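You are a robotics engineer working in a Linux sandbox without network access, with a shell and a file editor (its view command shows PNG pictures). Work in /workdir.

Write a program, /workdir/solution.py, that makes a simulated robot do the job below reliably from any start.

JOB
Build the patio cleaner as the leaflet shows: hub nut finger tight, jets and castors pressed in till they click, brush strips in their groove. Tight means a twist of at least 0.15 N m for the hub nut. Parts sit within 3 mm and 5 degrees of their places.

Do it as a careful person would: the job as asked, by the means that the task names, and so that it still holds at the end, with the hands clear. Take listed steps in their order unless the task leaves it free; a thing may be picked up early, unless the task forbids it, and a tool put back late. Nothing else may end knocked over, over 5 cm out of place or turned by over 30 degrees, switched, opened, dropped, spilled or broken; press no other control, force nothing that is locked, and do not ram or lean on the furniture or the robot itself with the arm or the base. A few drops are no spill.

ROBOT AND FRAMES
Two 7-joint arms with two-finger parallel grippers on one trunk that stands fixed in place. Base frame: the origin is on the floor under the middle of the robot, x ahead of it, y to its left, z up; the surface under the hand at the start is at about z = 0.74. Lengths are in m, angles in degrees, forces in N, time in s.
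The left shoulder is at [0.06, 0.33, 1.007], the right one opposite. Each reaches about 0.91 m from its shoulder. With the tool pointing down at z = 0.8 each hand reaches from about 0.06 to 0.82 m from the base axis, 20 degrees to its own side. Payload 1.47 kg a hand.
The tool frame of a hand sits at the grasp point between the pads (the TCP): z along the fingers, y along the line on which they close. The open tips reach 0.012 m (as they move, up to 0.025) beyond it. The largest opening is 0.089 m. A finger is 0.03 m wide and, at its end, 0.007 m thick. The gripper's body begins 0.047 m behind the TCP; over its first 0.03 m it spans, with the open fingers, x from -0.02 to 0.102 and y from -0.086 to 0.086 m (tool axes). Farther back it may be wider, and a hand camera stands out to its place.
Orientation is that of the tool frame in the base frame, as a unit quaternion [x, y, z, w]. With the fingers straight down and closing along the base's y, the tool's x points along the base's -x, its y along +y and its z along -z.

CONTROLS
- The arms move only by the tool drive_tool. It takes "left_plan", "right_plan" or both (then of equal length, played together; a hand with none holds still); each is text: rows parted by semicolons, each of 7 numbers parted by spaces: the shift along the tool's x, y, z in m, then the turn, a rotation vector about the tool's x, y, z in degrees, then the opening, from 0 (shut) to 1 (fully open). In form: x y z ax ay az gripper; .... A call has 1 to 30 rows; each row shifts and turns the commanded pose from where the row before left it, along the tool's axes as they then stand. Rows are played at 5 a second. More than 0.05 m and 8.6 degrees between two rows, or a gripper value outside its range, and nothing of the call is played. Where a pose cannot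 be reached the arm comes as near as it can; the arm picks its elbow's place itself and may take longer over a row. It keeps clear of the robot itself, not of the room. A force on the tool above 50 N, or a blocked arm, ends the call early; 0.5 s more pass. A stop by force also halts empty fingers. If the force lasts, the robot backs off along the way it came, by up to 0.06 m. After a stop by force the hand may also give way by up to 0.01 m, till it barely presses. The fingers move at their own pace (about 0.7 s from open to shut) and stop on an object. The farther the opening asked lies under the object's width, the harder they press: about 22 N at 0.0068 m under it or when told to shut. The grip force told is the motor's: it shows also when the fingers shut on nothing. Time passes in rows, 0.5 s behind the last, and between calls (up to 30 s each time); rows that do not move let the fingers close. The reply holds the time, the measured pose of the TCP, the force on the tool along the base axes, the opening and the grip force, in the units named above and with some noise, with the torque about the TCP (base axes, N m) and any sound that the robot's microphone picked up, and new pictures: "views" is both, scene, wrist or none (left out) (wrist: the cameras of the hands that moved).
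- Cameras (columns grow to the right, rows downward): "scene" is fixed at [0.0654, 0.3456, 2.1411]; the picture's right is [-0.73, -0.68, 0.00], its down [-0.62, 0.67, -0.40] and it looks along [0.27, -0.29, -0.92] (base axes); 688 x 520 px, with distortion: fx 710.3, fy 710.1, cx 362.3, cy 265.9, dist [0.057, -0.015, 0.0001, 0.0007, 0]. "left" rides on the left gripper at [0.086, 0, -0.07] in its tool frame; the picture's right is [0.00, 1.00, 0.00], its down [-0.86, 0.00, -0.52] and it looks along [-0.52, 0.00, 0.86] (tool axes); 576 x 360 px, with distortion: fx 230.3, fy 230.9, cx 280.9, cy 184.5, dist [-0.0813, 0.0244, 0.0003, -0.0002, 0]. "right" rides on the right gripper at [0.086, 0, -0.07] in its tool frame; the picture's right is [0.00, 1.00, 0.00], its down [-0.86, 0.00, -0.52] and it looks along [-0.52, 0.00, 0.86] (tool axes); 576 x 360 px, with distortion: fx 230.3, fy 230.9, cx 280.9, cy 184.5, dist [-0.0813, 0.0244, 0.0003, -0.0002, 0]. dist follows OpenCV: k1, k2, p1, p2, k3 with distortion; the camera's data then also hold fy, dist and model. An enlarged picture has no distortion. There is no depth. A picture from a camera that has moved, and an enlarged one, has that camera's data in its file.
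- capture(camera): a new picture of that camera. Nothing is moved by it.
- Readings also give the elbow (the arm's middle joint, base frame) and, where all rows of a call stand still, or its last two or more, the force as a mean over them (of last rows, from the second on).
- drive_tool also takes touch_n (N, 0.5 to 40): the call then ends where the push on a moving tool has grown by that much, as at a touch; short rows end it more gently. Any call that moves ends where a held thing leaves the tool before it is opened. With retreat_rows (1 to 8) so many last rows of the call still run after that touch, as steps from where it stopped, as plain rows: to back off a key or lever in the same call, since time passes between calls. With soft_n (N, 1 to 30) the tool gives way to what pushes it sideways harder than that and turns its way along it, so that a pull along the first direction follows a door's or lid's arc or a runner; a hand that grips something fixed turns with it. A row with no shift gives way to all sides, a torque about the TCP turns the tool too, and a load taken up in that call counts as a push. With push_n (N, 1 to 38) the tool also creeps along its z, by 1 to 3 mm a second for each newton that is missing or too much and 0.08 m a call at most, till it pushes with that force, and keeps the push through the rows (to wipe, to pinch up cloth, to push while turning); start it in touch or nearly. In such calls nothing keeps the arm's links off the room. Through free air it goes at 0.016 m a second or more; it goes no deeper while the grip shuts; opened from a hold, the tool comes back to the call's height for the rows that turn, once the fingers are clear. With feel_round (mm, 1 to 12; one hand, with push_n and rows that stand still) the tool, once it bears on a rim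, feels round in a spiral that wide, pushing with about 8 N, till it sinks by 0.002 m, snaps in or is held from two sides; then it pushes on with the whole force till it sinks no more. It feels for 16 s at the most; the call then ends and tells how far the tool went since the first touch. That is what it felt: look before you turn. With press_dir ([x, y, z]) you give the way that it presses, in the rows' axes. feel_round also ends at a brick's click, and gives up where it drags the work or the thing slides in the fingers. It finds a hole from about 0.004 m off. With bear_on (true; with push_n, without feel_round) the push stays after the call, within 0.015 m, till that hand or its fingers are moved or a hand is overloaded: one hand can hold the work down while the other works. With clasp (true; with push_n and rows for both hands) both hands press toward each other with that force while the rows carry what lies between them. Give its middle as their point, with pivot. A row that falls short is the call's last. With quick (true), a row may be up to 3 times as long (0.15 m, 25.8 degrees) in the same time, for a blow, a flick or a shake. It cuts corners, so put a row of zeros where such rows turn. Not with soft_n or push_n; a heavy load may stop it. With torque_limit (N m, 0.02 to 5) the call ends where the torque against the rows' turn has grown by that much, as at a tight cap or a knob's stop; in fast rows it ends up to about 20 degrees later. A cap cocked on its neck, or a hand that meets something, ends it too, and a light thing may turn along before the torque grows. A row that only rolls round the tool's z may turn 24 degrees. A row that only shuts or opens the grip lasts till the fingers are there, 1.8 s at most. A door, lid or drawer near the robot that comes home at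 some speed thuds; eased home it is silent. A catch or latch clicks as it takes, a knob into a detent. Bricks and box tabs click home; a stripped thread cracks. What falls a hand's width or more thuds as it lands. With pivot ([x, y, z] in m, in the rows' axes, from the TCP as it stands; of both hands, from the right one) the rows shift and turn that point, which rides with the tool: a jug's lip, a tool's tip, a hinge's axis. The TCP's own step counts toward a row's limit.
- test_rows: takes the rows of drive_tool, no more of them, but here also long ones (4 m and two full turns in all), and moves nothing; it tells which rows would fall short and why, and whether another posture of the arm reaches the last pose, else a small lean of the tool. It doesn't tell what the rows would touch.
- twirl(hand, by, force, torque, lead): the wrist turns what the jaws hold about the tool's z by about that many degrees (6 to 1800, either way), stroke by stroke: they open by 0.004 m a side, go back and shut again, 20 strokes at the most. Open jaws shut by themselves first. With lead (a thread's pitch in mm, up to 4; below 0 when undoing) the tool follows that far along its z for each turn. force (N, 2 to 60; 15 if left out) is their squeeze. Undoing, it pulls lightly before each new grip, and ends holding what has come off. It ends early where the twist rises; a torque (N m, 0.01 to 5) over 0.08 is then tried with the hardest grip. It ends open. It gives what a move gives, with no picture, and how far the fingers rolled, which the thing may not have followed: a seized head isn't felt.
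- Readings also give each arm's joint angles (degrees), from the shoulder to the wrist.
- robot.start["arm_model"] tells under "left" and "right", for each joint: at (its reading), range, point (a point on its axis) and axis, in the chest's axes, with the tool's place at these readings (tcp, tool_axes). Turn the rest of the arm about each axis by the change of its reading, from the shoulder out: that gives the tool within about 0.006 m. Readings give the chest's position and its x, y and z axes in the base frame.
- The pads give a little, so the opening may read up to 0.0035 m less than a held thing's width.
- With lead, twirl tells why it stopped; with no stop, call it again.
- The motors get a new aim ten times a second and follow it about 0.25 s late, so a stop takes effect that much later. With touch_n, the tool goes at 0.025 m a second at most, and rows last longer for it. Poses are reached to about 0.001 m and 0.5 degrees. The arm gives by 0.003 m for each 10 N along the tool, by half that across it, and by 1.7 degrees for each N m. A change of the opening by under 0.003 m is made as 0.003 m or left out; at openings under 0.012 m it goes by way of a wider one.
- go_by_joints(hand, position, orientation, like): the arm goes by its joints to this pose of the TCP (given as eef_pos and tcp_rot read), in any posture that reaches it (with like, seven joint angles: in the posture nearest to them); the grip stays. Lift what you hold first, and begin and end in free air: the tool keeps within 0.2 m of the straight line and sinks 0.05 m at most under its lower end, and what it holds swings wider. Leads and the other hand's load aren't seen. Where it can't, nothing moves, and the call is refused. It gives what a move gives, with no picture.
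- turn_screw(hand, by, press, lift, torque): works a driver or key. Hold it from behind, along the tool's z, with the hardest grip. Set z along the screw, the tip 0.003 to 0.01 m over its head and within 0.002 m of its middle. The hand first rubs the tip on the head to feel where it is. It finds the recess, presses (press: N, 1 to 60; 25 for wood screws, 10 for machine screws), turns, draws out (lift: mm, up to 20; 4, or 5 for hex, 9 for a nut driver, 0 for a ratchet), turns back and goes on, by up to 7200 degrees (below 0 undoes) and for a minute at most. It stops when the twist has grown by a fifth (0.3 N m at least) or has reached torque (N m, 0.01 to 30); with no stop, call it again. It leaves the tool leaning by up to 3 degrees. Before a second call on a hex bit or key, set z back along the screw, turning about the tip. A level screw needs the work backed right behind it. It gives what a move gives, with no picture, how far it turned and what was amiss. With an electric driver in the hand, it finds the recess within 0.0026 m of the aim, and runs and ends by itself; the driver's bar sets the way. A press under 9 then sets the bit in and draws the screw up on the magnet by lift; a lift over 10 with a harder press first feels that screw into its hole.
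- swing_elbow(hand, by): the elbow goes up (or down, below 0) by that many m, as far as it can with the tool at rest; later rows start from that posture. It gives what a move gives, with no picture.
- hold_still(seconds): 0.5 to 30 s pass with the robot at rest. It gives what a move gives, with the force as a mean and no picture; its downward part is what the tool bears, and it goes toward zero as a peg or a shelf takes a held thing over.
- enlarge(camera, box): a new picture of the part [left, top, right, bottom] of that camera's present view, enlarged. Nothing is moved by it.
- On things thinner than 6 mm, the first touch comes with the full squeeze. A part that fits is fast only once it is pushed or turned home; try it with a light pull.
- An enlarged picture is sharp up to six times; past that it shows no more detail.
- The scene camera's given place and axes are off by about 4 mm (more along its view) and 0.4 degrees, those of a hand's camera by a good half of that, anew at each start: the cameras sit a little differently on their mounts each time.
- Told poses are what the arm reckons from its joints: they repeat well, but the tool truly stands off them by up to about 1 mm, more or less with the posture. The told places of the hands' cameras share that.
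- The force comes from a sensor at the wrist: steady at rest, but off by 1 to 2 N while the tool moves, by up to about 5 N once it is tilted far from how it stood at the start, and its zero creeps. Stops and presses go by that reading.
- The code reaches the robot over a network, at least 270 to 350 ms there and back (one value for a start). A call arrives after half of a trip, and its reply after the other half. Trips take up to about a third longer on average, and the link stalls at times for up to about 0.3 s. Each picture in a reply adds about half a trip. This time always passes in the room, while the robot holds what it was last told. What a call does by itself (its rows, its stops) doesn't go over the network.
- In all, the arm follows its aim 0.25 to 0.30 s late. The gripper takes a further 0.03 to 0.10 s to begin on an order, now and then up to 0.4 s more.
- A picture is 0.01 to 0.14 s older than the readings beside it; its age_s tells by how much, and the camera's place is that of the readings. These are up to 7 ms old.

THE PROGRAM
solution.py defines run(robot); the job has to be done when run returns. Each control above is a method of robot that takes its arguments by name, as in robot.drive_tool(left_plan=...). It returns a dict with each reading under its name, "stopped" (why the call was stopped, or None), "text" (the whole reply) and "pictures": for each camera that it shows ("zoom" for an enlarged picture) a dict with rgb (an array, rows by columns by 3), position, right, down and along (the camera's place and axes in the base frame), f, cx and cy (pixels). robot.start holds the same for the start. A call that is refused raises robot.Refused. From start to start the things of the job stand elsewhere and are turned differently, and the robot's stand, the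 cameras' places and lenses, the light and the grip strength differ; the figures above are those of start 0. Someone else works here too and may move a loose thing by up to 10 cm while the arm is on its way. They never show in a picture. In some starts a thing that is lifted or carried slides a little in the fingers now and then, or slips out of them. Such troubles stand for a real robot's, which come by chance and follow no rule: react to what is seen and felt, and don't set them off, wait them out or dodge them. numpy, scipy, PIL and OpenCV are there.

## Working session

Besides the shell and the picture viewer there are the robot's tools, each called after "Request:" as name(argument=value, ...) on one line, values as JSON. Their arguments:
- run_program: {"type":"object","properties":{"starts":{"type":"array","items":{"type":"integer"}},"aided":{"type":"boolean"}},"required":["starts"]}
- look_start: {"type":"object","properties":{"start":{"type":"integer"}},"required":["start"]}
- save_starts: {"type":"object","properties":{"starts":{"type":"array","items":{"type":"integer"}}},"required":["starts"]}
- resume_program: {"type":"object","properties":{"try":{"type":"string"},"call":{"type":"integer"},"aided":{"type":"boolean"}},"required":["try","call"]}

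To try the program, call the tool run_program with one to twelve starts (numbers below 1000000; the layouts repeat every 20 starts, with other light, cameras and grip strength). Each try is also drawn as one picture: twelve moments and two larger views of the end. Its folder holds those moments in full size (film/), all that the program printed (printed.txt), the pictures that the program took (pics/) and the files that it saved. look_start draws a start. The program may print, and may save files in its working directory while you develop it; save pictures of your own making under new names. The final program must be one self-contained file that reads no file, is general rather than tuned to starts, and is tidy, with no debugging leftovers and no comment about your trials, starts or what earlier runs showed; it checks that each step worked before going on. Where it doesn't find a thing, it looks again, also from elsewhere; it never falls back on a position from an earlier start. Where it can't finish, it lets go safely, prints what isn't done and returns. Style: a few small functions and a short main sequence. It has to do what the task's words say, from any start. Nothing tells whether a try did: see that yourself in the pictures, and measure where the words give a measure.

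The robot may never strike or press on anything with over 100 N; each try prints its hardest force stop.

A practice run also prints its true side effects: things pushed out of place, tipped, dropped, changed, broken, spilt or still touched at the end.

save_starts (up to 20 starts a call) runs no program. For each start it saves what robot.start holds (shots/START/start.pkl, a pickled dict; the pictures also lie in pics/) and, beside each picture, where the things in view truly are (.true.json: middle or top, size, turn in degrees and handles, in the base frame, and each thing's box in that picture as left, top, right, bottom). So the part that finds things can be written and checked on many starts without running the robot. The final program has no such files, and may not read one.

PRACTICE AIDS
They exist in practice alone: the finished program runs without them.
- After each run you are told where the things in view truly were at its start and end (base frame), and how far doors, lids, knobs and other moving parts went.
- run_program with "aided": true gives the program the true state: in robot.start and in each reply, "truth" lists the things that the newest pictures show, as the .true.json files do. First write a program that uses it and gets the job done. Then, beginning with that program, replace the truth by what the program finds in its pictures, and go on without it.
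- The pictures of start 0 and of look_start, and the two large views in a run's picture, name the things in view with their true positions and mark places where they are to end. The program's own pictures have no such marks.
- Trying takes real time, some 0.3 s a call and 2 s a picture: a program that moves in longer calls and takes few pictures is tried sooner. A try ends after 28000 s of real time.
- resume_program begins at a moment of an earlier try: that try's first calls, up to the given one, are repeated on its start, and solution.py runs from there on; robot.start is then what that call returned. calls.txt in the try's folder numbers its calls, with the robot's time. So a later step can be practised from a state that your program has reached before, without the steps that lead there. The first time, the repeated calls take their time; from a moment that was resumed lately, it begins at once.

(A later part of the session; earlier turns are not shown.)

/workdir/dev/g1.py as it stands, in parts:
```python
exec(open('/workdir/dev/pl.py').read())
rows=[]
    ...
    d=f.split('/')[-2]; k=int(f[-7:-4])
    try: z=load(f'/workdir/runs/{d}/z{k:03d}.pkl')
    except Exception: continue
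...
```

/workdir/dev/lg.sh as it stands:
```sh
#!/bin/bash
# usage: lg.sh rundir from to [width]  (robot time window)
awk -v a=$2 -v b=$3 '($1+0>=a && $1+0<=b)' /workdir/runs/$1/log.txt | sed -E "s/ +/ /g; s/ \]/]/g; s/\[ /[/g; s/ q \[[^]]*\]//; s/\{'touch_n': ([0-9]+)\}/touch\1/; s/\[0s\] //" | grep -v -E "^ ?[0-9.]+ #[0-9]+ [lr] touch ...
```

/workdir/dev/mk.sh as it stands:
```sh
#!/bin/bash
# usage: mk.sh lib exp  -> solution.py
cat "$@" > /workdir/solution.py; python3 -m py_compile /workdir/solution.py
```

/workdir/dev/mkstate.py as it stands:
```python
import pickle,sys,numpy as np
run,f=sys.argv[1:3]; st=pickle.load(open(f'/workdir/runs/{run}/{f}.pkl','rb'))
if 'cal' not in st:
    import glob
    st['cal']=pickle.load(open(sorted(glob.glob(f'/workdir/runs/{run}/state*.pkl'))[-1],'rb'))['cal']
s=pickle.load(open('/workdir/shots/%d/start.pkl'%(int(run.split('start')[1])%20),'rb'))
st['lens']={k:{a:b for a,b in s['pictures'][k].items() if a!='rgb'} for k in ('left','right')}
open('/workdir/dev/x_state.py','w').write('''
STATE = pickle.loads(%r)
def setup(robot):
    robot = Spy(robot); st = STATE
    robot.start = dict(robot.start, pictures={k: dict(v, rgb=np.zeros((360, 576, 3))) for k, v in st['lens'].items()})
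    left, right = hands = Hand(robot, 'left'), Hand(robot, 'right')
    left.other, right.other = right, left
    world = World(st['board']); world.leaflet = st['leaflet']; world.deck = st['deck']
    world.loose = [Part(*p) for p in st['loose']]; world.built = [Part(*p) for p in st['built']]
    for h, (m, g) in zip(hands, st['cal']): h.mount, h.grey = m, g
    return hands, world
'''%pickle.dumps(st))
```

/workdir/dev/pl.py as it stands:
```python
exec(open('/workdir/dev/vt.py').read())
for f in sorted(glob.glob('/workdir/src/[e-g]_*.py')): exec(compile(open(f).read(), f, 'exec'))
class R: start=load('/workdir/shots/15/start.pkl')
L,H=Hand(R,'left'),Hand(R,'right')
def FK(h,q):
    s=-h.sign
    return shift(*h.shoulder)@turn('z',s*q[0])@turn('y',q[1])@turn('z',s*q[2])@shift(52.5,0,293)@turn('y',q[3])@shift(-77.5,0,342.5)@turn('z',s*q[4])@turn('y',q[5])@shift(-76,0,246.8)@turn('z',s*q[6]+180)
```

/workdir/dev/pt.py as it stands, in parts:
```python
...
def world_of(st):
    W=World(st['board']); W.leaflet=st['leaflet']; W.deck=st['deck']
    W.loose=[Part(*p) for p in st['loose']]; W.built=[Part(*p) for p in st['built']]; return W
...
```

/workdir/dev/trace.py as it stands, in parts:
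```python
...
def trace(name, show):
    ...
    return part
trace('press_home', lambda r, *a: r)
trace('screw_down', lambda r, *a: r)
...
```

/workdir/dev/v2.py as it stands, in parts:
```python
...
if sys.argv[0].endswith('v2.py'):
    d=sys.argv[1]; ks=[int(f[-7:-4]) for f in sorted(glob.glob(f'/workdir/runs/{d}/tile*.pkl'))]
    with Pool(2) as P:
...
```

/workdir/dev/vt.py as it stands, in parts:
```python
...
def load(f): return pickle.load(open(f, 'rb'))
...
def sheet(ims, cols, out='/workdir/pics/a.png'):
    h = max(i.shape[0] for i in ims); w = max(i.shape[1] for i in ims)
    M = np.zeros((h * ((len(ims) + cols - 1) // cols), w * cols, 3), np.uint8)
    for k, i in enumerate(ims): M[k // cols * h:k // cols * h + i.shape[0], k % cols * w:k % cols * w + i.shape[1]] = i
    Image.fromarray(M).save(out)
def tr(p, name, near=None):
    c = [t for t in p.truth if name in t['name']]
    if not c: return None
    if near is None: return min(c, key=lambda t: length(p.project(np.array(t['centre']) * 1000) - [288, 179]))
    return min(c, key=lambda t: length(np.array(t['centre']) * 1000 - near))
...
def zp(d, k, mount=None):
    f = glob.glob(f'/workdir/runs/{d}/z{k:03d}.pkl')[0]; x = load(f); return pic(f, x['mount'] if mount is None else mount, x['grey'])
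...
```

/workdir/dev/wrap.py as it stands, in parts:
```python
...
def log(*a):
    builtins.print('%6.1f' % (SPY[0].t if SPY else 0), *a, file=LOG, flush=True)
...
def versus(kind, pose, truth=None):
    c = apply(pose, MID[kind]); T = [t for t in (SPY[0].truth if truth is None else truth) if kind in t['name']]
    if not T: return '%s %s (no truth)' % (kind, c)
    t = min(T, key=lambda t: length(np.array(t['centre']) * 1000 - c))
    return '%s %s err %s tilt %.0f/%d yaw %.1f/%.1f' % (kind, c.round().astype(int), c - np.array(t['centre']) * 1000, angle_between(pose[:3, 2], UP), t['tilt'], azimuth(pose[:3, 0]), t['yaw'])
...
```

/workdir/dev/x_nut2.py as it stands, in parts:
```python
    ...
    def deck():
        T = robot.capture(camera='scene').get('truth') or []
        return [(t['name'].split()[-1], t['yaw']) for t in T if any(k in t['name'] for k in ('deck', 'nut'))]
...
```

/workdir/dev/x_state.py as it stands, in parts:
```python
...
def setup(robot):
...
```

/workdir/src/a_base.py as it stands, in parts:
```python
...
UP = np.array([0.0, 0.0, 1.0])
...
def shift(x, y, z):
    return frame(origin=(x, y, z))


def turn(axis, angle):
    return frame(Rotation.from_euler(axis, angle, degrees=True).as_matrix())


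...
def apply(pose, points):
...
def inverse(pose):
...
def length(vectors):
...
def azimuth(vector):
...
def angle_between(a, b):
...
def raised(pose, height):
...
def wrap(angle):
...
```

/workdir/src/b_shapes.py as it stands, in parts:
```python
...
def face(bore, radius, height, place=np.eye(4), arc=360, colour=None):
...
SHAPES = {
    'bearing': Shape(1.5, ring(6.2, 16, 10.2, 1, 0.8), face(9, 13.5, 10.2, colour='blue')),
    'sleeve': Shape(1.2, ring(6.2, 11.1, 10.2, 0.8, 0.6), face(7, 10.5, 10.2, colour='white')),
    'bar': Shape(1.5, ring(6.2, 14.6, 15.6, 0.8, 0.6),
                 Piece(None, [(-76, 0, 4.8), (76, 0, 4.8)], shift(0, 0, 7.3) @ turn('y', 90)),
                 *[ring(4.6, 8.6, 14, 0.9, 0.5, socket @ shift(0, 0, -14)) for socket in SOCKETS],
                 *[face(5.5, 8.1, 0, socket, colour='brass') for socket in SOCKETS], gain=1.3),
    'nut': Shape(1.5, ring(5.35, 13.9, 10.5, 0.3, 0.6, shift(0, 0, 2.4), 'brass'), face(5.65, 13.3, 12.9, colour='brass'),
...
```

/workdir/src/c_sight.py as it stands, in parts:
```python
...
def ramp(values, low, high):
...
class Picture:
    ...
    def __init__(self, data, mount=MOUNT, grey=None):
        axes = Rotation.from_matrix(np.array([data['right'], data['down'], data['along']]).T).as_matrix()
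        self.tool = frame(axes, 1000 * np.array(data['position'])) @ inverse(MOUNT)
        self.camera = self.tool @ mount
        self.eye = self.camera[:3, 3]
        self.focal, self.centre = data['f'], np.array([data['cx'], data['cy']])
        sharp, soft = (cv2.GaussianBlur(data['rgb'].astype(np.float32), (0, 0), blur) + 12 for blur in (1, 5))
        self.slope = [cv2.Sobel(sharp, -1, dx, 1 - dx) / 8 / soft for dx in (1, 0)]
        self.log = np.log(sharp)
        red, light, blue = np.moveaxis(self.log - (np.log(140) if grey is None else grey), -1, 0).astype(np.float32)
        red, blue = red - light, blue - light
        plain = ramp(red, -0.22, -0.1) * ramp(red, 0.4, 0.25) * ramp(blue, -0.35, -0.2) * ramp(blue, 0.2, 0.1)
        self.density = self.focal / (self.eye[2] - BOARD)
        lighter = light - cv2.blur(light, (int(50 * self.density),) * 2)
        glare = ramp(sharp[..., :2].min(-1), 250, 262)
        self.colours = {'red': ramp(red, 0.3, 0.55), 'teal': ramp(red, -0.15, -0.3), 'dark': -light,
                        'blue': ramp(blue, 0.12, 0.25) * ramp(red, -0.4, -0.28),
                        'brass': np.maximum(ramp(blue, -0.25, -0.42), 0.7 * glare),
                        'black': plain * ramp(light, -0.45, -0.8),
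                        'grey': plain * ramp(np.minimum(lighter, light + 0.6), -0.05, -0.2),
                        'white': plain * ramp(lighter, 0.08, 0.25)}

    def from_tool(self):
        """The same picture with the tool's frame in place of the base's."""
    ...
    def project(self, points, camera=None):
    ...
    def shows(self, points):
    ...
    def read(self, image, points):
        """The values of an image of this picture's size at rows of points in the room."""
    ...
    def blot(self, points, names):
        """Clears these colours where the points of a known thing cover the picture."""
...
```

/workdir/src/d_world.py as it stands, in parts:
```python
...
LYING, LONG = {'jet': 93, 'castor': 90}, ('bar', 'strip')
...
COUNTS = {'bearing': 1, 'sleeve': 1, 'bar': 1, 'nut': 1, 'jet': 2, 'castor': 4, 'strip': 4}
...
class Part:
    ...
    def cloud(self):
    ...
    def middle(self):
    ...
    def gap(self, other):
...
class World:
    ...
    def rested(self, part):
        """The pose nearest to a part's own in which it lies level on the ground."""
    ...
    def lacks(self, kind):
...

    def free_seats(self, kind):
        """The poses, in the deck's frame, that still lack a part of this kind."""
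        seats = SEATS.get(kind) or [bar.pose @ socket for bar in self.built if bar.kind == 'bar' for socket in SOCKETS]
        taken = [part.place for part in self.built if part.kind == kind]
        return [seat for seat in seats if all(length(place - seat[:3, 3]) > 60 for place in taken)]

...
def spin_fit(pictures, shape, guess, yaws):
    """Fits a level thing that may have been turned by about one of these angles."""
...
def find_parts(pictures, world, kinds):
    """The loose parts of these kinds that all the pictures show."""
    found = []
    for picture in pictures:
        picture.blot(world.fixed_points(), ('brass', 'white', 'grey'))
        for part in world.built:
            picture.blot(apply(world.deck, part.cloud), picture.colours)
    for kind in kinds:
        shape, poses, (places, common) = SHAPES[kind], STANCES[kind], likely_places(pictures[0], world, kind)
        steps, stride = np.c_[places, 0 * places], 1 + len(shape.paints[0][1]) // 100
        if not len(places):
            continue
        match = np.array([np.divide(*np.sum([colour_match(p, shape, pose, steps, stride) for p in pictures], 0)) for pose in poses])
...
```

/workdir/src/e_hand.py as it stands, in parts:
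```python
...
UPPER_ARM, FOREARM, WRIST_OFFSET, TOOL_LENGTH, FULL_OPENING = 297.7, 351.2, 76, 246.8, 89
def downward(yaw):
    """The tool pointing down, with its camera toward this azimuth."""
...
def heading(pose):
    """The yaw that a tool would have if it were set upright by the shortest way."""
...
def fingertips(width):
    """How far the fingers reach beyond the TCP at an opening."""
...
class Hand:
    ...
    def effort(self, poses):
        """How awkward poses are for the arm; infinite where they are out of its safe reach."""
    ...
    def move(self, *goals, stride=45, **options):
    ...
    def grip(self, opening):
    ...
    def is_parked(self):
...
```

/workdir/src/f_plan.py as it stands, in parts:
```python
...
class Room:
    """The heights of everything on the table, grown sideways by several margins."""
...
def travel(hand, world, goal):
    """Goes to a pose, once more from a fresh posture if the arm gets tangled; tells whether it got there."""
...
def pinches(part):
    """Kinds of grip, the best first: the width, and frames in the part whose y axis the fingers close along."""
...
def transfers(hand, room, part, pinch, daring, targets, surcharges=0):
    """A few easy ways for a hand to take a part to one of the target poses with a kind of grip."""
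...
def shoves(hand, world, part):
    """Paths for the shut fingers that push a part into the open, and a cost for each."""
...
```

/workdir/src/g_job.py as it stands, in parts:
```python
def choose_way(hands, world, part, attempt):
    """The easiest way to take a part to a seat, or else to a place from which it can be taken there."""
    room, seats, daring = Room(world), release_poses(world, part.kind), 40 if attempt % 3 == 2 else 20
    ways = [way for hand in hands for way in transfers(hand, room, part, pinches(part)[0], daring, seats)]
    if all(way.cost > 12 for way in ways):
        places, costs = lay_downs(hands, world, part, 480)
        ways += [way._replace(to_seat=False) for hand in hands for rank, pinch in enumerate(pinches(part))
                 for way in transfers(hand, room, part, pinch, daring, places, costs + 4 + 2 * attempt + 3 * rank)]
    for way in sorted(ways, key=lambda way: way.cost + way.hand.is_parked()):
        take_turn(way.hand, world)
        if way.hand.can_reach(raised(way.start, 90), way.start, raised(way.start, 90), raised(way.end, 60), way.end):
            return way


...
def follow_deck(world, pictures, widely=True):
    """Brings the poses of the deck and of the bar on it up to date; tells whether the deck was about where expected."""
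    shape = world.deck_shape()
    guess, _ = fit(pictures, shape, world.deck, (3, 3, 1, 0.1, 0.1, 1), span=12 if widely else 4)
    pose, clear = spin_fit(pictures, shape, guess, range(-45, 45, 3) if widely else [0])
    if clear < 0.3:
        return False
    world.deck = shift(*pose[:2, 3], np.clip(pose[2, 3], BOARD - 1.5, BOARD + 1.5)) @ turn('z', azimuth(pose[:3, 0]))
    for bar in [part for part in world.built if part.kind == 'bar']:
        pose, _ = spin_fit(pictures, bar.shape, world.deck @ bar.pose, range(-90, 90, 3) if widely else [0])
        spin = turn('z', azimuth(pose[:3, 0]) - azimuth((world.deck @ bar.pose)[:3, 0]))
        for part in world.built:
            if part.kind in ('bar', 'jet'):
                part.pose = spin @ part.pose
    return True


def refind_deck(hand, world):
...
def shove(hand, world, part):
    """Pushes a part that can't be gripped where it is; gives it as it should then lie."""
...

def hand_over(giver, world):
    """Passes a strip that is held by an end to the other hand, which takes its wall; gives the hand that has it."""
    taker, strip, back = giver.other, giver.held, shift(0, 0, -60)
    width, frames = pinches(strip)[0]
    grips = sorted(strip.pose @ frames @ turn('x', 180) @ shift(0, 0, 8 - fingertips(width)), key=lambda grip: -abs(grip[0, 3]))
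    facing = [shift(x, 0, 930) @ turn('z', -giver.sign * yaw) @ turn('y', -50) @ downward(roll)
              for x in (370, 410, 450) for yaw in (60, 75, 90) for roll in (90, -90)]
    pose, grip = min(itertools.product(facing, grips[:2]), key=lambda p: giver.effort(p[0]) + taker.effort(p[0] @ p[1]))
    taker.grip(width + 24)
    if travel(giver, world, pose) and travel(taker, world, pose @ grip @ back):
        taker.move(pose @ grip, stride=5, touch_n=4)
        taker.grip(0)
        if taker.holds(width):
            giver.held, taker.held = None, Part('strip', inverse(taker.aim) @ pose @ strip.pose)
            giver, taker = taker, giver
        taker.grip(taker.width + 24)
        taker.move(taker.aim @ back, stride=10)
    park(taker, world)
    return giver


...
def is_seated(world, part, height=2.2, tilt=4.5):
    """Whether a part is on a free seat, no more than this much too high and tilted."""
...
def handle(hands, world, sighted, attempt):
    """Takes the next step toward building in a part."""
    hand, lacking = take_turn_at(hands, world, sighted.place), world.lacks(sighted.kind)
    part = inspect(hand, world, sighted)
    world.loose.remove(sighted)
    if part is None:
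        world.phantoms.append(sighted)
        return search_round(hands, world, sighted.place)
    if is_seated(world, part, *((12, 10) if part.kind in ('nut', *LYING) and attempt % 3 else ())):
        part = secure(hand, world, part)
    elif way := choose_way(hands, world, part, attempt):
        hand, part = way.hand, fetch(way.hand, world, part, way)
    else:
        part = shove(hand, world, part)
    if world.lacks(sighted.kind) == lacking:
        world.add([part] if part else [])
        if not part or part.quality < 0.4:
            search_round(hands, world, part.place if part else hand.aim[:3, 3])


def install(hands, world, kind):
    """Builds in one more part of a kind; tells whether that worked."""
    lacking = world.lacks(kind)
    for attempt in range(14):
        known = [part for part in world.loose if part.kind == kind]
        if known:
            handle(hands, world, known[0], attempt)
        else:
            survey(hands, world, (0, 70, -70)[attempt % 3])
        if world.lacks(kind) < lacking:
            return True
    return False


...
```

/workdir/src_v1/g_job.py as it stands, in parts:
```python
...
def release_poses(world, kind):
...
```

```bash
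cd /workdir; export OMP_NUM_THREADS=1; python3 dev/v3.py '025*,014*,010*' bar > /tmp/before.txt; python3 - <<'E'
p='/workdir/src/c_sight.py'; s=open(p).read()
s=s.replace("""                        'white': plain * ramp(lighter, 0.08, 0.25)}
""","""                        'white': plain * ramp(lighter, 0.08, 0.25)}
        self.colours['shiny'] = np.maximum(self.colours['brass'], 0.8 * ramp(light, 0.2, 0.35))
""")
open(p,'w').write(s)
p='/workdir/src/b_shapes.py'; s=open(p).read()
s=s.replace("face(5.5, 8.1, 0, socket, colour='brass')","face(5.5, 8.1, 0, socket, colour='shiny')")
open(p,'w').write(s)
p='/workdir/src/d_world.py'; s=open(p).read()
s=s.replace("('brass', 'white', 'grey'))","('brass', 'shiny', 'white', 'grey'))")
open(p,'w').write(s)
E
python3 dev/v3.py '025*,014*,010*' bar > /tmp/after.txt; paste /tmp/before.txt /tmp/after.txt | awk -F'\t' '{sub(/^[^ ]* /,"",$2); print $1 "   ->  " $2}'
```

```text
010_start1 [5s] bar .69 (f.27)   ->  [10s] bar .69
010_start10 [4s] bar .59   ->  [8s] bar .59
010_start15 [5s] bar .61   ->  [12s] bar .62
010_start16 [4s] bar .44   ->  [14s] bar .61
010_start2 [5s] bar .63   ->  [13s] bar .63
010_start3 [4s] bar .64   ->  [10s] bar .63 (f.27)
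010_start5 [6s] bar .48 (f.26)   ->  [9s] bar .63 (f.26)
010_start8 [4s] bar .64 (f.26)   ->  [17s] bar .64 (f.26)
014_start0 [4s] bar .51   ->  [9s] bar .61
014_start1 [4s] bar .67   ->  [7s] bar .67
014_start10 [4s] bar .52   ->  [12s] bar .52
014_start12 [2s] bar .48   ->  [6s] bar .53
014_start14 [5s] bar .55   ->  [11s] bar .57
014_start15 [4s] bar .62   ->  [9s] bar .62
014_start16 [4s] bar .43   ->  [16s] bar .61
014_start17 [5s] bar .53   ->  [19s] bar .58
014_start19 [5s] bar .34!FALSE (f.34)   ->  [11s] bar .63 (f.25)
014_start3 [5s] bar .64   ->  [9s] bar .64
014_start5 [7s] bar .56 (f.25)   ->  [13s] bar .63
014_start8 [4s] bar .63 (f.25)   ->  [9s] bar .63
025_start22 [5s] bar .61   ->  [8s] bar .61
025_start23 [4s] bar .39   ->  [6s] bar .52
025_start25 [5s] bar .57   ->  [10s] bar .57
025_start26 [4s] bar .58   ->  [10s] bar .59
025_start29 [5s] bar .46 (f.33)   ->  [15s] bar .62 (f.33)
025_start30 [4s] bar .59   ->  [7s] bar .59
025_start32 [2s] bar .50   ->  [11s] bar .50
025_start35 [5s] bar .63   ->  [13s] bar .63
025_start37 [4s] bar .57   ->  [7s] bar .57
025_start38 [5s] bar .47   ->  [8s] bar .64
025_start39 [4s] bar .34!FALSE (f.34)   ->  [14s] bar .60 (f.31)
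025_start76 [5s] bar .46   ->  [10s] bar .59
```

```bash
cd /workdir; export OMP_NUM_THREADS=1; python3 dev/v3.py '025*,014*,010*' bar,bearing,nut,sleeve > /tmp/before.txt; cat /tmp/before.txt | cut -c1-150
```

```text
010_start1 [18s] bar .69 | bea .56 | nut .71 (f.28) | sle .61 (f.28)
010_start10 [16s] bar .59 | bea .52 | nut .68 | sle .60
010_start15 [24s] bar .62 | bea .48 | nut .74 | sle .60
010_start16 [26s] bar .61 | bea .52 | nut .73 (f.38) | sle .54 (f.26)
010_start2 [27s] bar .63 | bea .53 | nut .68 | sle .53 (f.37)
010_start3 [21s] bar .63 (f.27) | bea .56 | nut .62 (f.26) | sle .57 (f.29)
010_start5 [20s] bar .63 (f.26) | bea .51 | nut .73 (f.28) | sle .58
010_start8 [33s] bar .64 (f.26) | bea .52 | nut .71 | sle .55 (f.33)
014_start0 [22s] bar .61 | bea .53 | nut .60 | sle .58 (f.25)
014_start1 [16s] bar .67 | bea .58 | nut .70 (f.26) | sle .62 (f.25)
014_start10 [21s] bar .52 | bea .55 | nut .70 | sle .58
014_start12 [15s] bar .53 | bea .53 | nut .74 | sle .61
014_start14 [24s] bar .57 | bea .46 | nut .61 (f.25) | sle .54
014_start15 [21s] bar .62 | bea .45 | nut .72 (f.26) | sle .60
014_start16 [26s] bar .61 | bea .50 | nut .73 (f.54) | sle .52
014_start17 [30s] bar .58 | bea .50 | nut .71 | sle .59 (f.26)
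014_start19 [21s] bar .63 (f.25) | bea !MISS | nut .70 | sle .52 (f.38)
014_start3 [21s] bar .64 | bea .44 | nut .66 | sle .56 (f.29)
014_start5 [23s] bar .63 | bea .51!FALSE (f.51) | nut .72 | sle .59
014_start8 [23s] bar .63 | bea .53 | nut .74 | sle .55 (f.33)
025_start22 [25s] bar .61 | bea .52 | nut .65 | sle .53 (f.33)
025_start23 [22s] bar .52 | bea .54 | nut .54 | sle .54 (f.27)
025_start25 [19s] bar .57 | bea .50 | nut .66 | sle .54
025_start26 [19s] bar .59 | bea .45 | nut .52 (f.27) | sle .59
025_start29 [22s] bar .62 (f.33) | bea .52 | nut .73 | sle .60
025_start30 [15s] bar .59 | bea .50 | nut .69 | sle .58 (f.32)
025_start32 [20s] bar .50 | bea .44 | nut .63 | sle .55
025_start35 [21s] bar .63 | bea .56 | nut .74 | sle .61
025_start37 [12s] bar .57 | bea .48 | nut .72 | sle .53
025_start38 [15s] bar .64 | bea .38!t30/0 (f.35) | nut .72 | sle .59
025_start39 [20s] bar .60 (f.31) | bea !MISS | nut .62 (f.27) | sle .53 (f.42)
025_start76 [17s] bar .59 | bea .48 | nut .74 (f.45) | sle .61
```

```bash
cd /workdir; export OMP_NUM_THREADS=1; dev/lg.sh 025_start39 100 300 260 | grep -v follow | cut -c1-260; python3 - <<'E'
exec(open('/workdir/dev/pl.py').read())
ims=[]
for d in ('025_start39','014_start19','025_start38','014_start5'):
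  for f in sorted(glob.glob(f'/workdir/runs/{d}/tile*.pkl'))[:9]:
    k=int(f[-7:-4]); p=zp(d,k); t=tr(p,'bearing')
    if not t: continue
    c=np.array(t['centre'])*1000
    if not p.shows(c[None]).all(): continue
    uv=p.project(c); rgb=load(f'/workdir/runs/{d}/z{k:03d}.pkl')['rgb']
    a=cv2.getRectSubPix(rgb,(70,70),tuple(map(float,uv))); b=cv2.getRectSubPix(p.colours['blue'],(70,70),tuple(map(float,uv)))
    im=cv2.resize(np.vstack([a,np.dstack([b*255]*3).astype(np.uint8)]),None,fx=2.4,fy=2.4,interpolation=cv2.INTER_CUBIC)
    cv2.putText(im,'%s/%d %.0fdeg'%(d[9:],k,angle_between(p.eye-c,UP)),(3,14),0,.5,(255,255,0),1,cv2.LINE_AA); ims.append(im)
sheet(ims,9)
E
```

```text
 117.2 calibrate z14 #41 [-0.1 0.7 -0.2 -0.1 -0.1 -0.] deck [495 1 779] err [-0.2 0.5 0.] tilt 0/0 yaw -0.0/-90.0
 141.9 scan z17 #48 [45s] nut(344,-316)0.62 str(458,243)0.58 str(640,239)0.58 jet(467,-169)0.56 sle(468,-351)0.53 str(519,240)0.53 cas(573,-163)0.49 str(336,256)0.49 cas(625,-365)0.48 jet(629,-315)0.46 cas(666,-191)0.37 bar(426,-249)0.33 cas(344,-39)0.31
 233.0 scan z26 #74 [46s] nut(344,-319)0.56 str(457,240)0.54 str(640,238)0.54 cas(329,-39)0.52 sle(467,-349)0.51 str(519,240)0.50 jet(466,-167)0.50 str(336,256)0.47 cas(665,-189)0.46 cas(572,-164)0.46 jet(628,-315)0.45 cas(628,-367)0.44 bar(426,-249)0.41 bea(3
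 247.7 inspect z28 #78 [1s] bearing [369 -214 755] err [-0. 0.4 0.1] tilt 0/0 yaw 92.2/-42.0 q0.69
 247.7 choose_way z28 #79 [1s] c8.3 r [369 -214 777] lean 0 cam+0 roll -2 w32+10 in hand [0. 0. 21.6]
 254.6 pick z29 #82 FAILED w46.1 fit q0.21 d [-0.4 0.4 0.1 -0. 0. -0.]
 265.6 scan z31 #87 [9s] nut(346,-320)0.60 str(457,240)0.54 str(640,238)0.54 cas(329,-39)0.52 sle(467,-349)0.51 str(519,240)0.50 bea(387,-130)0.48 str(336,256)0.47 cas(665,-189)0.46 cas(572,-164)0.46 jet(628,-315)0.45 cas(628,-367)0.44 jet(467,-167)0.41 bar(42
 279.8 inspect z33 #91 [1s] bearing [388 -131 755] err [-0.1 0.4 0.2] tilt 0/0 yaw -135.1/-45.0 q0.71
 279.8 choose_way z33 #92 [1s] c8.4 r [388 -131 777] lean 0 cam+0 roll 33 w32+10 in hand [-0. -0. 21.6]
 293.8 pick z34 #100 ok w31.3 fit q0.61 d [0.4 0.1 -0.1 0. -0. 0.]
 296.6 measure_held z35 #102 bearing [495 0 829] err [-0.3 -0.1 -0.3] tilt 1/0 yaw -165.1/-74.0 q0.51 slide [-0.7 0.1 0.1 -0. -0.5 0.]
 296.6 line_up z36 #103 [1s] r [495 1 792] lean 1 cam+1 roll -3
```

View /workdir/pics/a.png

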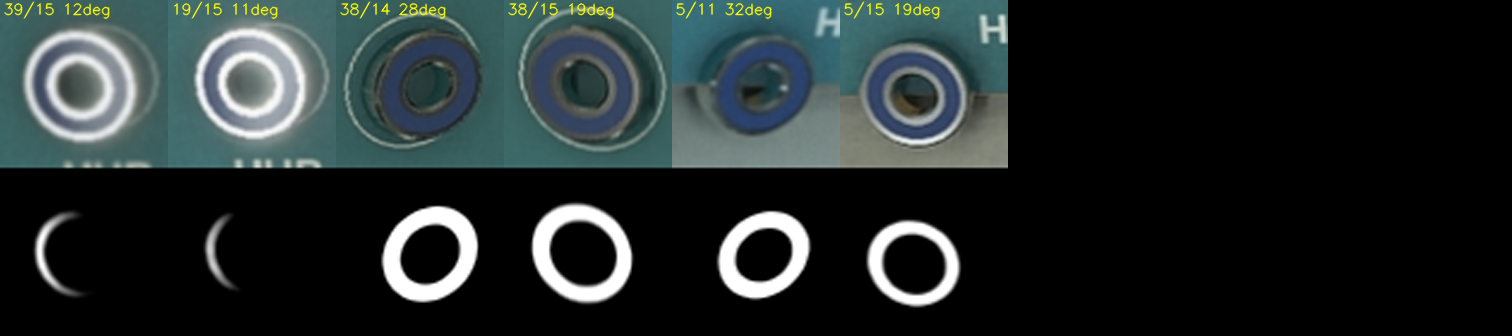

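```bash
cd /workdir; python3 - <<'E'
p='src/g_job.py'; s=open(p).read()
s=s.replace('''    room, seats, daring = Room(world), release_poses(world, part.kind), 40 if attempt % 3 == 2 else 20
    ways = [way for hand in hands for way in transfers(hand, room, part, pinches(part)[0], daring, seats)]
''','''    room, seats, daring = Room(world), release_poses(world, part.kind), 40 if attempt % 3 == 2 else 20
    ways = [way for hand in hands if world.is_due(part.kind)
            for way in transfers(hand, room, part, pinches(part)[0], daring, seats)]
''')
s=s.replace('''        world.phantoms.append(sighted)
''','''        world.phantoms += [sighted] * (sighted.quality < 1)
''')
s=s.replace('''    if is_seated(world, part, *((12, 10) if part.kind in ('nut', *LYING) and attempt % 3 else ())):
''','''    if world.is_due(part.kind) and is_seated(world, part, *((12, 10) if part.kind in ('nut', *LYING) and attempt % 3 else ())):
''')
s=s.replace('''    """Builds in one more part of a kind; tells whether that worked."""
    lacking = world.lacks(kind)
    for attempt in range(14):
        known = [part for part in world.loose if part.kind == kind]
        if known:
            handle(hands, world, known[0], attempt)
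''','''    """Builds in one more part of a kind, after a setback clearing its neighbours away; tells whether that worked."""
    lacking = world.lacks(kind)
    for attempt in range(16):
        known = [part for part in world.loose if part.kind == kind]
        if known:
            handle(hands, world, attempt % 2 and world.crowding(known[0]) or known[0], attempt)
''')
open(p,'w').write(s)
p='src/d_world.py'; s=open(p).read()
s=s.replace('''    def free_seats(self, kind):''','''    def is_due(self, kind):
        return kind == next(filter(self.lacks, COUNTS))

    def crowding(self, part):
        """The loose part that lies closest to this one, if it leaves little room for a finger."""
        close = [other for other in self.loose if other is not part and part.gap(other) < 18]
        return min(close, key=part.gap, default=None)

    def free_seats(self, kind):''')
open(p,'w').write(s)
E
cat dev/p3.py; sed -n 1,40p dev/pt.py
```

```text
exec(open('/workdir/dev/pt.py').read().split("if __name__")[0])
def from_insp(f):
    st=load(f); W=world_of(st); p=Part(st['kind'],st['found'])
    if os.path.exists(os.path.dirname(f)+'/leaflet.pkl'): W.leaflet=load(os.path.dirname(f)+'/leaflet.pkl')
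    W.loose=[o for o in W.loose if not (o.kind==p.kind and o.overlaps(p))]
    return W,p
ims=[]
for f in sys.argv[1:]:
    W,p=from_insp('/workdir/runs/'+f); room=Room(W); t0=time.time(); w=choose_way((L,H),W,p,0); t1=time.time()
    h=min((L,H),key=lambda h:length(p.place-h.shoulder)); paths,c=shoves(h,W,p); st,_,en=paths[c.argmin()]; d=(en-st)[:3,3]
    print(f,p.kind,'%.0fs'%(t1-t0),w and 'c%.0f %s w%.0f+%.0f %s %s'%(w.cost,ts(w.hand,w.start),w.width,w.opening-w.width,apply(inverse(w.start)@p.pose,GRIPPED[p.kind][0]*UP).round(),'' if w.to_seat else 'RELAY '+ts(w.hand,w.end)),'| shove %.0fs c%.1f az%.0f far%.0f %s'%(time.time()-t1,c.min(),azimuth(d),length(d),ts(h,st)))
    hh=room.heights[0].reshape(1100,1600); x,y=p.place[:2].astype(int); cc=hh[x-90:x+90,y+710:y+890]
    im=cv2.resize(cv2.applyColorMap(np.clip((cc-735)*4,0,255).astype(np.uint8),cv2.COLORMAP_TURBO),None,fx=1.5,fy=1.5)
    def dots(pts,col):
        for q in pts:
            i,j=int((q[0]-x+90)*1.5),int((q[1]-y+90)*1.5)
            if 0<=i<270 and 0<=j<270: im[i,j]=col
    dots(p.cloud,255)
    if w: sk=gripper_skin(w.opening,w.opening); dots(apply(w.start,sk[sk[:,2]>8]),(0,0,0))
    sk=gripper_skin(0,0)
    if c.min()<np.inf: dots(apply(st,sk[sk[:,2]>8]),(255,0,255)); dots(np.linspace(st[:3,3],en[:3,3],60),(255,0,255))
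    ims.append(im[::-1,::-1])
ims+=[ims[0]*0]*(-len(ims)%5)
cv2.imwrite('/workdir/pics/a.png',np.vstack([np.hstack(ims[i:i+5]) for i in range(0,len(ims),5)]))
"""planner test on surveyed worlds"""
exec(open('/workdir/dev/pl.py').read())
from multiprocessing import Pool
L.other,H.other=H,L
class FR:
    Refused=ValueError
Hand.can_reach=lambda s,*g: True
def take_turn(h,w): pass
def world_of(st):
    W=World(st['board']); W.leaflet=st['leaflet']; W.deck=st['deck']
    W.loose=[Part(*p) for p in st['loose']]; W.built=[Part(*p) for p in st['built']]; return W
def ts(h, T): return '%s lean%.0f/%+.0f roll%.0f' % (h.side[0], angle_between(T[:3, 2], -UP), np.degrees(np.arcsin(T[2, 0])), wrap(heading(T) - azimuth(T[:3, 3] - h.shoulder)))
def surveyed(d):
    name=os.path.basename(d); fs=sorted(glob.glob(d+'/tile*.pkl'))[:9]
    cache='/workdir/dev/cache_%s.pkl'%name
    if not os.path.exists(cache):
        st=load(fs[-1]); W=World(st['deck']); W.leaflet=st['leaflet']
        for f in fs: W.add(find_parts([zp(name,int(f[-7:-4]))],W,list(STANCES)))
        pickle.dump(dict(deck=W.deck,board=W.board,leaflet=W.leaflet,loose=[(p.kind,p.pose,p.quality) for p in W.loose],built=[]),open(cache,'wb'))
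    W=world_of(load(cache)); T=[t for f in fs for t in load(d+'/z'+f[-7:])['truth'] or []]
    if os.path.exists(d+'/leaflet.pkl'): W.leaflet=load(d+'/leaflet.pkl')
    dk=[t for t in T if 'deck' in t['name']]
    if dk: W.lay_out(shift(*np.array(dk[0]['centre'][:2])*1000,BOARD)@turn('z',azimuth(W.deck[:3,0])))
    for p in W.loose:
        c=apply(p.pose,MID[p.kind]); m=[t for t in T if p.kind in t['name'] and length(np.array(t['centre'])*1000-c)<15]
        if not m: continue
        t=m[0]; ax=p.pose[:3,2]; want=t['tilt']
        if abs(want-angle_between(ax,UP))>90 and p.kind not in LYING: want=180-want
        p.pose=shift(*np.array(t['centre'])*1000-c)@about(c,rotation(unit(swing(UP,ax))*(want-angle_between(ax,UP))))@p.pose
    return W
def simulate(W,verbose=True):
    out=[]; tmax=0
    for kind in COUNTS:
        for _ in range(COUNTS[kind]):
            s=''
            for attempt in range(5):
                known=[p for p in W.loose if p.kind==kind]
                if not known: s+='MISSING'; break
                p=known[0]; W.loose.remove(p); t0=time.process_time(); way=choose_way((L,H),W,p,attempt); tmax=max(tmax,time.process_time()-t0)
                if not way:
```

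```bash
cd /workdir; ls runs/025_start30 | grep state | tr '\n' ' '; cat > dev/p7.py <<'E'
exec(open('/workdir/dev/pt.py').read().split("if __name__")[0])
fs=sorted(glob.glob('/workdir/runs/025_start30/state*.pkl'))
def one(a):
    cv2.setNumThreads(1); kind,seed=a; rng=np.random.default_rng(seed)
    W=world_of(load(fs[{'bearing':0,'sleeve':0,'nut':2,'jet':3,'castor':6}[kind]]))
    if kind=='bearing': W.built=[]
    W.loose=[p for p in W.loose if p.kind!=kind]
    while True:
        r,az=rng.uniform(30,82),rng.uniform(0,360)
        pose=W.deck@turn('z',az)@shift(r,0,20)@turn('z',rng.uniform(0,360))@turn('x',LYING.get(kind,0))
        p=Part(kind,pose); p=Part(kind,W.rested(p)); rr=length(p.cloud[:,:2]-W.deck[:2,3])
        if rr.max()<92 and rr.min()>20: break
    bar=[W.deck@b.pose for b in W.built if b.kind=='bar']
    out='%s r%.0f offbar %.0f: '%(kind,length(p.middle[:2]-W.deck[:2,3]),abs(apply(inverse(bar[0]),p.middle)[1]) if bar else -1)
    for attempt in range(4):
        w=choose_way((L,H),W,p,attempt)
        if w: return out+'way c%.0f w%.0f+%.0f %s'%(w.cost,w.width,w.opening-w.width,'seat' if w.to_seat else 'relay')
        h=min((L,H),key=lambda h:length(p.place-h.shoulder)); paths,c=shoves(h,W,p); st,_,en=paths[c.argmin()]
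        if c.min()==np.inf: out+='noshove '
        else: out+='shove c%.0f '%c.min(); p=Part(kind,shift(*(en-st)[:3,3]*.9)@p.pose)
    return out+'STUCK'
with Pool(2) as P:
    for r in P.imap(one,[(k,s) for k in sys.argv[1].split(',') for s in range(int(sys.argv[2]))]): print(r,flush=True)
E
OMP_NUM_THREADS=1 python3 dev/p7.py jet,castor,nut 14
```

```text
state0075.pkl state0103.pkl state0131.pkl state0171.pkl state0231.pkl state0272.pkl state0310.pkl state0373.pkl state0444.pkl state0504.pkl state0532.pkl state0560.pkl state0588.pkl state0616.pkl jet r64 offbar 4: noshove noshove way c76 w10+4 relay
jet r59 offbar 56: way c30 w18+10 relay
jet r40 offbar 11: shove c109 noshove noshove noshove STUCK
jet r31 offbar 4: noshove noshove noshove noshove STUCK
jet r79 offbar 79: way c35 w24+10 relay
jet r72 offbar 29: way c34 w18+4 relay
jet r61 offbar 35: way c31 w18+10 relay
jet r59 offbar 47: way c30 w18+10 relay
jet r50 offbar 50: way c29 w18+10 relay
jet r73 offbar 19: shove c88 noshove noshove noshove STUCK
jet r77 offbar 22: shove c104 noshove noshove noshove STUCK
jet r35 offbar 35: way c45 w24+10 relay
jet r46 offbar 43: way c30 w18+10 relay
jet r72 offbar 43: way c33 w18+10 relay
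castor r66 offbar 2: way c30 w42+10 relay
castor r64 offbar 59: way c23 w26+10 relay
castor r49 offbar 46: way c17 w26+10 seat
castor r65 offbar 49: way c26 w26+10 relay
castor r78 offbar 78: way c27 w42+10 relay
castor r72 offbar 34: way c36 w26+4 relay
castor r65 offbar 41: way c23 w26+6 seat
castor r53 offbar 41: way c23 w26+10 relay
castor r56 offbar 56: way c17 w26+10 seat
castor r70 offbar 23: shove c68 noshove noshove noshove STUCK
castor r45 offbar 45: way c22 w26+10 seat
castor r62 offbar 49: way c20 w26+10 seat
castor r52 offbar 48: way c22 w26+10 relay
castor r66 offbar 37: way c26 w26+10 relay
nut r63 offbar 8: noshove noshove noshove noshove STUCK
nut r57 offbar 54: way c1 w28+10 seat
nut r44 offbar 13: noshove noshove noshove noshove STUCK
nut r34 offbar 3: way c2 w28+10 seat
nut r34 offbar 27: way c3 w28+10 seat
nut r72 offbar 26: shove c57 noshove noshove noshove STUCK
nut r58 offbar 32: way c3 w28+10 seat
nut r63 offbar 50: way c1 w28+10 seat
nut r47 offbar 47: way c1 w28+10 seat
nut r75 offbar 17: noshove noshove noshove noshove STUCK
nut r38 offbar 38: way c2 w28+10 seat
nut r37 offbar 37: way c2 w28+10 seat
nut r43 offbar 41: way c1 w28+10 seat
nut r75 offbar 46: way c5 w28+7 seat
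```

```bash
cd /workdir; python3 - <<'E'
p='src/g_job.py'; s=open(p).read()
s=s.replace('''    for bar in [part for part in world.built if part.kind == 'bar']:
        pose, _ = spin_fit(pictures, bar.shape, world.deck @ bar.pose, range(-90, 90, 3) if widely else [0])
        spin = turn('z', azimuth(pose[:3, 0]) - azimuth((world.deck @ bar.pose)[:3, 0]))
        for part in world.built:
            if part.kind in ('bar', 'jet'):
                part.pose = spin @ part.pose
    return True
''','''    for bar in world.bar_poses():
        pose, _ = spin_fit(pictures, SHAPES['bar'], bar, range(-90, 90, 3) if widely else [0])
        world.turn_bar(azimuth(pose[:3, 0]) - azimuth(bar[:3, 0]))
    return True
''')
s=s.replace('''def hand_over(giver, world):''','''def swing_bar(hand, world, part):
    """If a part lies in the deck close by the bar, turns the bar away from it; tells whether it did."""
    for bar in world.bar_poses():
        place, opening = apply(inverse(bar), part.middle), 22
        angle = np.clip(azimuth(place) % 180 - 90, -70, 70)
        astride = shift(-np.copysign(55, place[0]), 0, 3.5 + fingertips(opening))
        path = min(([bar @ turn('z', step) @ astride @ downward(yaw) for step in np.linspace(0, angle, 20)]
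                    for yaw in (0, 180)), key=lambda poses: hand.effort(np.array(poses)).max())
        if length(place) < 100 and abs(angle) > 25:
            hand.grip(opening)
            if travel(hand, world, raised(path[0], 30)) and hand.move(path[0], stride=4, touch_n=3):
                hand.move(*path, touch_n=6)
                world.turn_bar(wrap(heading(hand.aim) - heading(path[0])))
            hand.move(raised(hand.aim, 40))
            hand.grip(FULL_OPENING)
            refind_deck(hand, world)
            return True
    return False


def hand_over(giver, world):''')
s=s.replace('''    else:
        part = shove(hand, world, part)
''','''    elif attempt % 4 == 3 or not swing_bar(hand, world, part):
        part = shove(hand, world, part)
''')
open(p,'w').write(s)
p='src/d_world.py'; s=open(p).read()
s=s.replace('''    def free_seats(self, kind):''','''    def bar_poses(self):
        """The pose of the bar in the base frame, once it is built in."""
        return [self.deck @ part.pose for part in self.built if part.kind == 'bar']

    def turn_bar(self, angle):
        for part in self.built:
            if part.kind in ('bar', 'jet'):
                part.pose = turn('z', angle) @ part.pose

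    def free_seats(self, kind):''')
open(p,'w').write(s)
p='dev/trace.py'; s=open(p).read()
s=s.replace("trace('press_home'","trace('swing_bar', lambda r, h, w, p: r and 'SWUNG %s' % versus('bar', w.bar_poses()[0]) or None)\ntrace('press_home'")
open(p,'w').write(s)
E
dev/lg.sh 025_start39 1150 1200 200; ls runs/025_start39/insp11*; cat dev/sum.py
```

```text
1153.2 inspect z112 #416 [1s] jet [462 62 764] err [0.2 -0.7 0.8] tilt 93/93 yaw 38.1/48.0 q0.69
1153.2 choose_way z112 #416 [2s] NONE
1158.8 shove z112 #417 [1s] jet from [461.2 63.5 763.8] by [0. 0. 0.] q0.1
1172.8 scan z114 #422 [11s] str(457,240)0.54 str(640,238)0.54 cas(329,-39)0.52 str(519,240)0.50 str(336,256)0.47 cas(665,-189)0.46 cas(572,-164)0.46 cas(628,-367)0.44 jet(461,63)0.10
1186.5 inspect z116 #426 [1s] jet [462 63 764] err [0. -0.3 1.3] tilt 93/93 yaw 38.1/48.0 q0.63
1186.5 choose_way z116 #426 [1s] NONE
1191.5 shove z116 #427 [1s] jet from [461.1 63.8 764.3] by [0. 0. 0.] q0.1
runs/025_start39/insp111.pkl
runs/025_start39/insp115.pkl
runs/025_start39/insp119.pkl
import sys,glob,re
for d in sorted(glob.glob(f'/workdir/runs/{sys.argv[1]}_start*'),key=lambda d:int(d.split('start')[-1])):
    L=open(d+'/log.txt').read().split('\n'); out=[]; ev=[]
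    for l in L:
        t=l.split()[0].split('.')[0] if l.strip() else ''
        if 'inspect' in l and 'NONE' in l: ev.append('none@'+t)
        elif 'choose_way' in l and 'NONE' in l: ev.append('NOPLAN@'+t)
        elif ' shove ' in l: ev.append('SHOVE@'+t)
        elif 'RELAY' in l: ev.append('relay')
        elif ' pick ' in l and 'FAILED' in l: ev.append('pickfail@'+t)
        elif 'LOST' in l: ev.append('LOST@'+t)
        elif 'feel_round' in l: ev.append('f')
        elif re.search(r'(lower_in|press_home|screw_down|follow_deck) .*\] False',l): ev.append(l.split()[1]+'F@'+t)
        elif 'SHORT' in l: ev.append('short@'+t)
        elif 'blocked' in l or 'above 50' in l: ev.append('BLOCK@'+t)
        elif 'REFUSED' in l: ev.append('REFUSED@'+t)
        elif 'thud' in l: ev.append('thud@'+t)
        elif 'look_at_seat' in l: ev.append('.')
        elif '========' in l: out.append(l.split()[-2][:3]+('' if l.endswith('True') else '!FAIL')+''.join(' '+e for e in ev if ev!=['.']).replace(' .','.')); ev=[]
        elif 'Error' in l: ev.append(l)
        elif ' END ' in l: ev.append('END %ss'%t)
    print(d.split('start')[-1]+':',' | '.join(out),ev)
```

```bash
cd /workdir; sed -i "s/elif ' shove ' in l: ev.append('SHOVE@'+t)/elif ' shove ' in l: ev.append('SHOVE@'+t)\n        elif 'SWUNG' in l: ev.append('SWING@'+t)/" dev/sum.py; python3 dev/mkstate.py 025_start39 state0502; cat > dev/x_jets.py <<'E'
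def run(robot):
    hands, world = setup(robot)
    hand = [h for h in hands if not h.is_parked()][0]
    refind_deck(hand, world)
    log(versus('bar', world.bar_poses()[0]))
    for _ in range(2): install(hands, world, 'jet')
E
dev/mk.sh src/[a-g]_*.py dev/wrap.py dev/trace.py dev/x_state.py dev/x_jets.py
```

```text
(no output)
```

Request:
resume_program(try="025_start39", call=416, aided=true)

```text
start 39: the program crashed; ended at 2346 s after 463 calls; force stops 0; side effects: none; picture: runs/030_start39/film.png
truly, at the start (base frame, m): ball bearing middle [0.369, -0.214, 0.755], turned -42.0 degrees; nylon sleeve middle [0.468, -0.35, 0.755], turned -24.0 degrees; spray bar middle [0.427, -0.25, 0.758], turned -90.0 degrees; brush strip middle [0.347, 0.249, 0.766], turned 57.0 degrees; brush strip middle [0.445, 0.24, 0.766], turned -90.0 degrees; brush strip middle [0.507, 0.24, 0.766], turned -90.0 degrees; brush strip middle [0.625, 0.236, 0.763], turned -72.0 degrees; hub nut middle [0.347, -0.315, 0.757], turned -87.0 degrees; water jet middle [0.468, -0.168, 0.759], turned -36.0 degrees; water jet middle [0.629, -0.315, 0.759], turned 79.0 degrees; ball castor middle [0.573, -0.165, 0.774], turned -90.0 degrees; ball castor middle [0.661, -0.195, 0.753], turned -50.0 degrees; ball castor middle [0.337, -0.04, 0.764], turned -106.0 degrees; ball castor middle [0.626, -0.357, 0.763], turned -165.0 degrees; cleaner deck middle [0.495, 0.0, 0.779], turned -90.0 degrees; cleaner job board middle [0.475, 0.0, 0.754], turned -90.0 degrees
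truly, at the end (base frame, m): ball bearing middle [0.49, 0.007, 0.765], turned -133.0 degrees; nylon sleeve middle [0.49, 0.007, 0.775], turned -38.0 degrees; spray bar middle [0.491, 0.007, 0.788], turned -151.0 degrees; brush strip middle [0.347, 0.249, 0.766], turned 57.0 degrees; brush strip middle [0.445, 0.24, 0.766], turned -90.0 degrees; brush strip middle [0.507, 0.24, 0.766], turned -90.0 degrees; brush strip middle [0.625, 0.236, 0.763], turned -72.0 degrees; hub nut middle [0.49, 0.007, 0.804], turned -103.0 degrees; water jet middle [0.418, -0.033, 0.798], turned -141.0 degrees; water jet middle [0.441, -0.029, 0.763], turned 134.0 degrees; ball castor middle [0.573, -0.165, 0.774], turned -90.0 degrees; ball castor middle [0.661, -0.195, 0.753], turned -50.0 degrees; ball castor middle [0.333, 0.051, 0.763], turned 89.0 degrees; ball castor middle [0.626, -0.357, 0.763], turned -171.0 degrees; cleaner deck middle [0.49, 0.007, 0.779], turned -153.0 degrees; cleaner job board middle [0.475, 0.0, 0.754], turned -90.0 degrees
Traceback (most recent call last):
  File "solution.py", line 1743, in run
    for _ in range(2): install(hands, world, 'jet')
                       ~~~~~~~^^^^^^^^^^^^^^^^^^^^^
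  File "solution.py", line 1659, in g
    t0 = time.process_time(); _PREV[name + '_in'] = copy.copy(getattr(a[0], 'held', None)); r = f(*a, **k)
                                                                                                ~^^^^^^^^^
  File "solution.py", line 1590, in install
    handle(hands, world, attempt % 2 and world.crowding(known[0]) or known[0], attempt)
    ~~~~~~^^^^^^^^^^^^^^^^^^^^^^^^^^^^^^^^^^^^^^^^^^^^^^^^^^^^^^^^^^^^^^^^^^^^^^^^^^^^^
  File "solution.py", line 1570, in handle
    world.phantoms += [sighted] * (sighted.quality < 1)
                      ~~~~~~~~~~^~~~~~~~~~~~~~~~~~~~~~~
TypeError: can't multiply sequence by non-int of type 'numpy.bool'
```

```bash
cd /workdir; dev/lg.sh 030_start39 0 3000 200 | grep -v "scan\|follow_deck"
```

```text
1156.9 bar [490 6 788] err [-0. -0.6 -0.4] tilt 0/0 yaw -152.1/-152.0
1171.4 inspect z3 #7 [1s] jet [462 62 764] err [0.2 -0.5 0.7] tilt 93/93 yaw 37.5/48.0 q0.69
1180.3 choose_way z3 #10 [1s] c24.8 r [466 58 783] lean 0 cam+0 roll -96 w18+10 in hand [0. -0. 19.5] RELAY r [385 -312 779] lean 0 cam+0 roll 57
1199.2 pick z4 #22 ok w17.6 fit q0.72 d [0.1 0.4 -0.3 -0. -0. 0.]
1209.1 #24 r touch3 [385.5 -312.7 778.5] w17.6 F [-0.5 0.8 -0.5] ['touched']
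1213.8 lay_down z4 #27 jet [382.1 -318.7 759.] tilt 93 r [385 -313 858] lean 0 cam+0 roll 57
1222.9 inspect z6 #32 [1s] jet [382 -317 759] err [-0.1 0.6 0.] tilt 93/93 yaw 150.0/165.0 q0.63
1230.4 choose_way z6 #35 [2s] c16.2 l [392 -301 778] lean 60 cam+60 roll -58 w18+10 in hand [-10. 0. 22.]
1260.1 pick z8 #50 ok w17.3 fit q0.73 d [-0.3 -1. -0. 0.1 -0.1 0.4]
1266.6 measure_held z9 #52 jet [418 -32 823] err [0.1 -0.1 0.9] tilt 1/0 yaw -62.0/-141.0 q0.75 slide [0.1 -0.1 -0.8 0.2 -0.6 -0.3]
1266.6 line_up z9 #52 l [434 -24 819] lean 32 cam-32 roll 71
1270.3 lower_in z9 #54 True off [0. 0. 0.]
1284.4 #61 l {'push_n': 14} [417.3 -34. 828.9] w0.0 F [-1.3 0.3 13.8] ['heard: snap']
1285.4 press_home z9 #62 True
1302.2 look_at_seat z13 #73 [5s] jet [418 -33 798] err [-0.2 -0.2 0.4] tilt 0/0 yaw -151.0/-141.0 q0.71 off [0.4 0.2 1.7] ['bar -177.7']
1302.2 install z13 #73 [14s] ======== jet True
2345.6 inspect z150 #463 [1s] NONE for jet [447. -30. 767.] q0.26
```

```bash
cd /workdir; python3 - <<'E'
p='src/g_job.py'; s=open(p).read()
s=s.replace('''        world.phantoms += [sighted] * (sighted.quality < 1)
''','''        if sighted.quality < 1:
            world.phantoms.append(sighted)
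''')
open(p,'w').write(s)
exec(open('/workdir/dev/pl.py').read())
ims=[]; d='030_start39'; c=np.array([441,-29,763.])
for f in sorted(glob.glob(f'/workdir/runs/{d}/tile*.pkl'))[:27]:
    k=int(f[-7:-4]); p=zp(d,k)
    if not p.shows(c[None]).all(): continue
    uv=p.project(c); rgb=load(f'/workdir/runs/{d}/z{k:03d}.pkl')['rgb']
    W=load(f)
    for kd,pose,q in W['built']: p.blot(apply(W['deck']@pose,SHAPES[kd].cloud),p.colours)
    a=cv2.getRectSubPix(rgb,(70,70),tuple(map(float,uv))); b=cv2.getRectSubPix(p.colours['red'],(70,70),tuple(map(float,uv)))
    im=cv2.resize(np.vstack([a,np.dstack([b*255]*3).astype(np.uint8)]),None,fx=2.4,fy=2.4,interpolation=cv2.INTER_CUBIC)
    cv2.putText(im,'%d %.0fdeg'%(k,angle_between(p.eye-c,UP)),(3,14),0,.5,(255,255,0),1,cv2.LINE_AA); ims.append(im)
sheet(ims,9)
E
```

```text
(no output)
```

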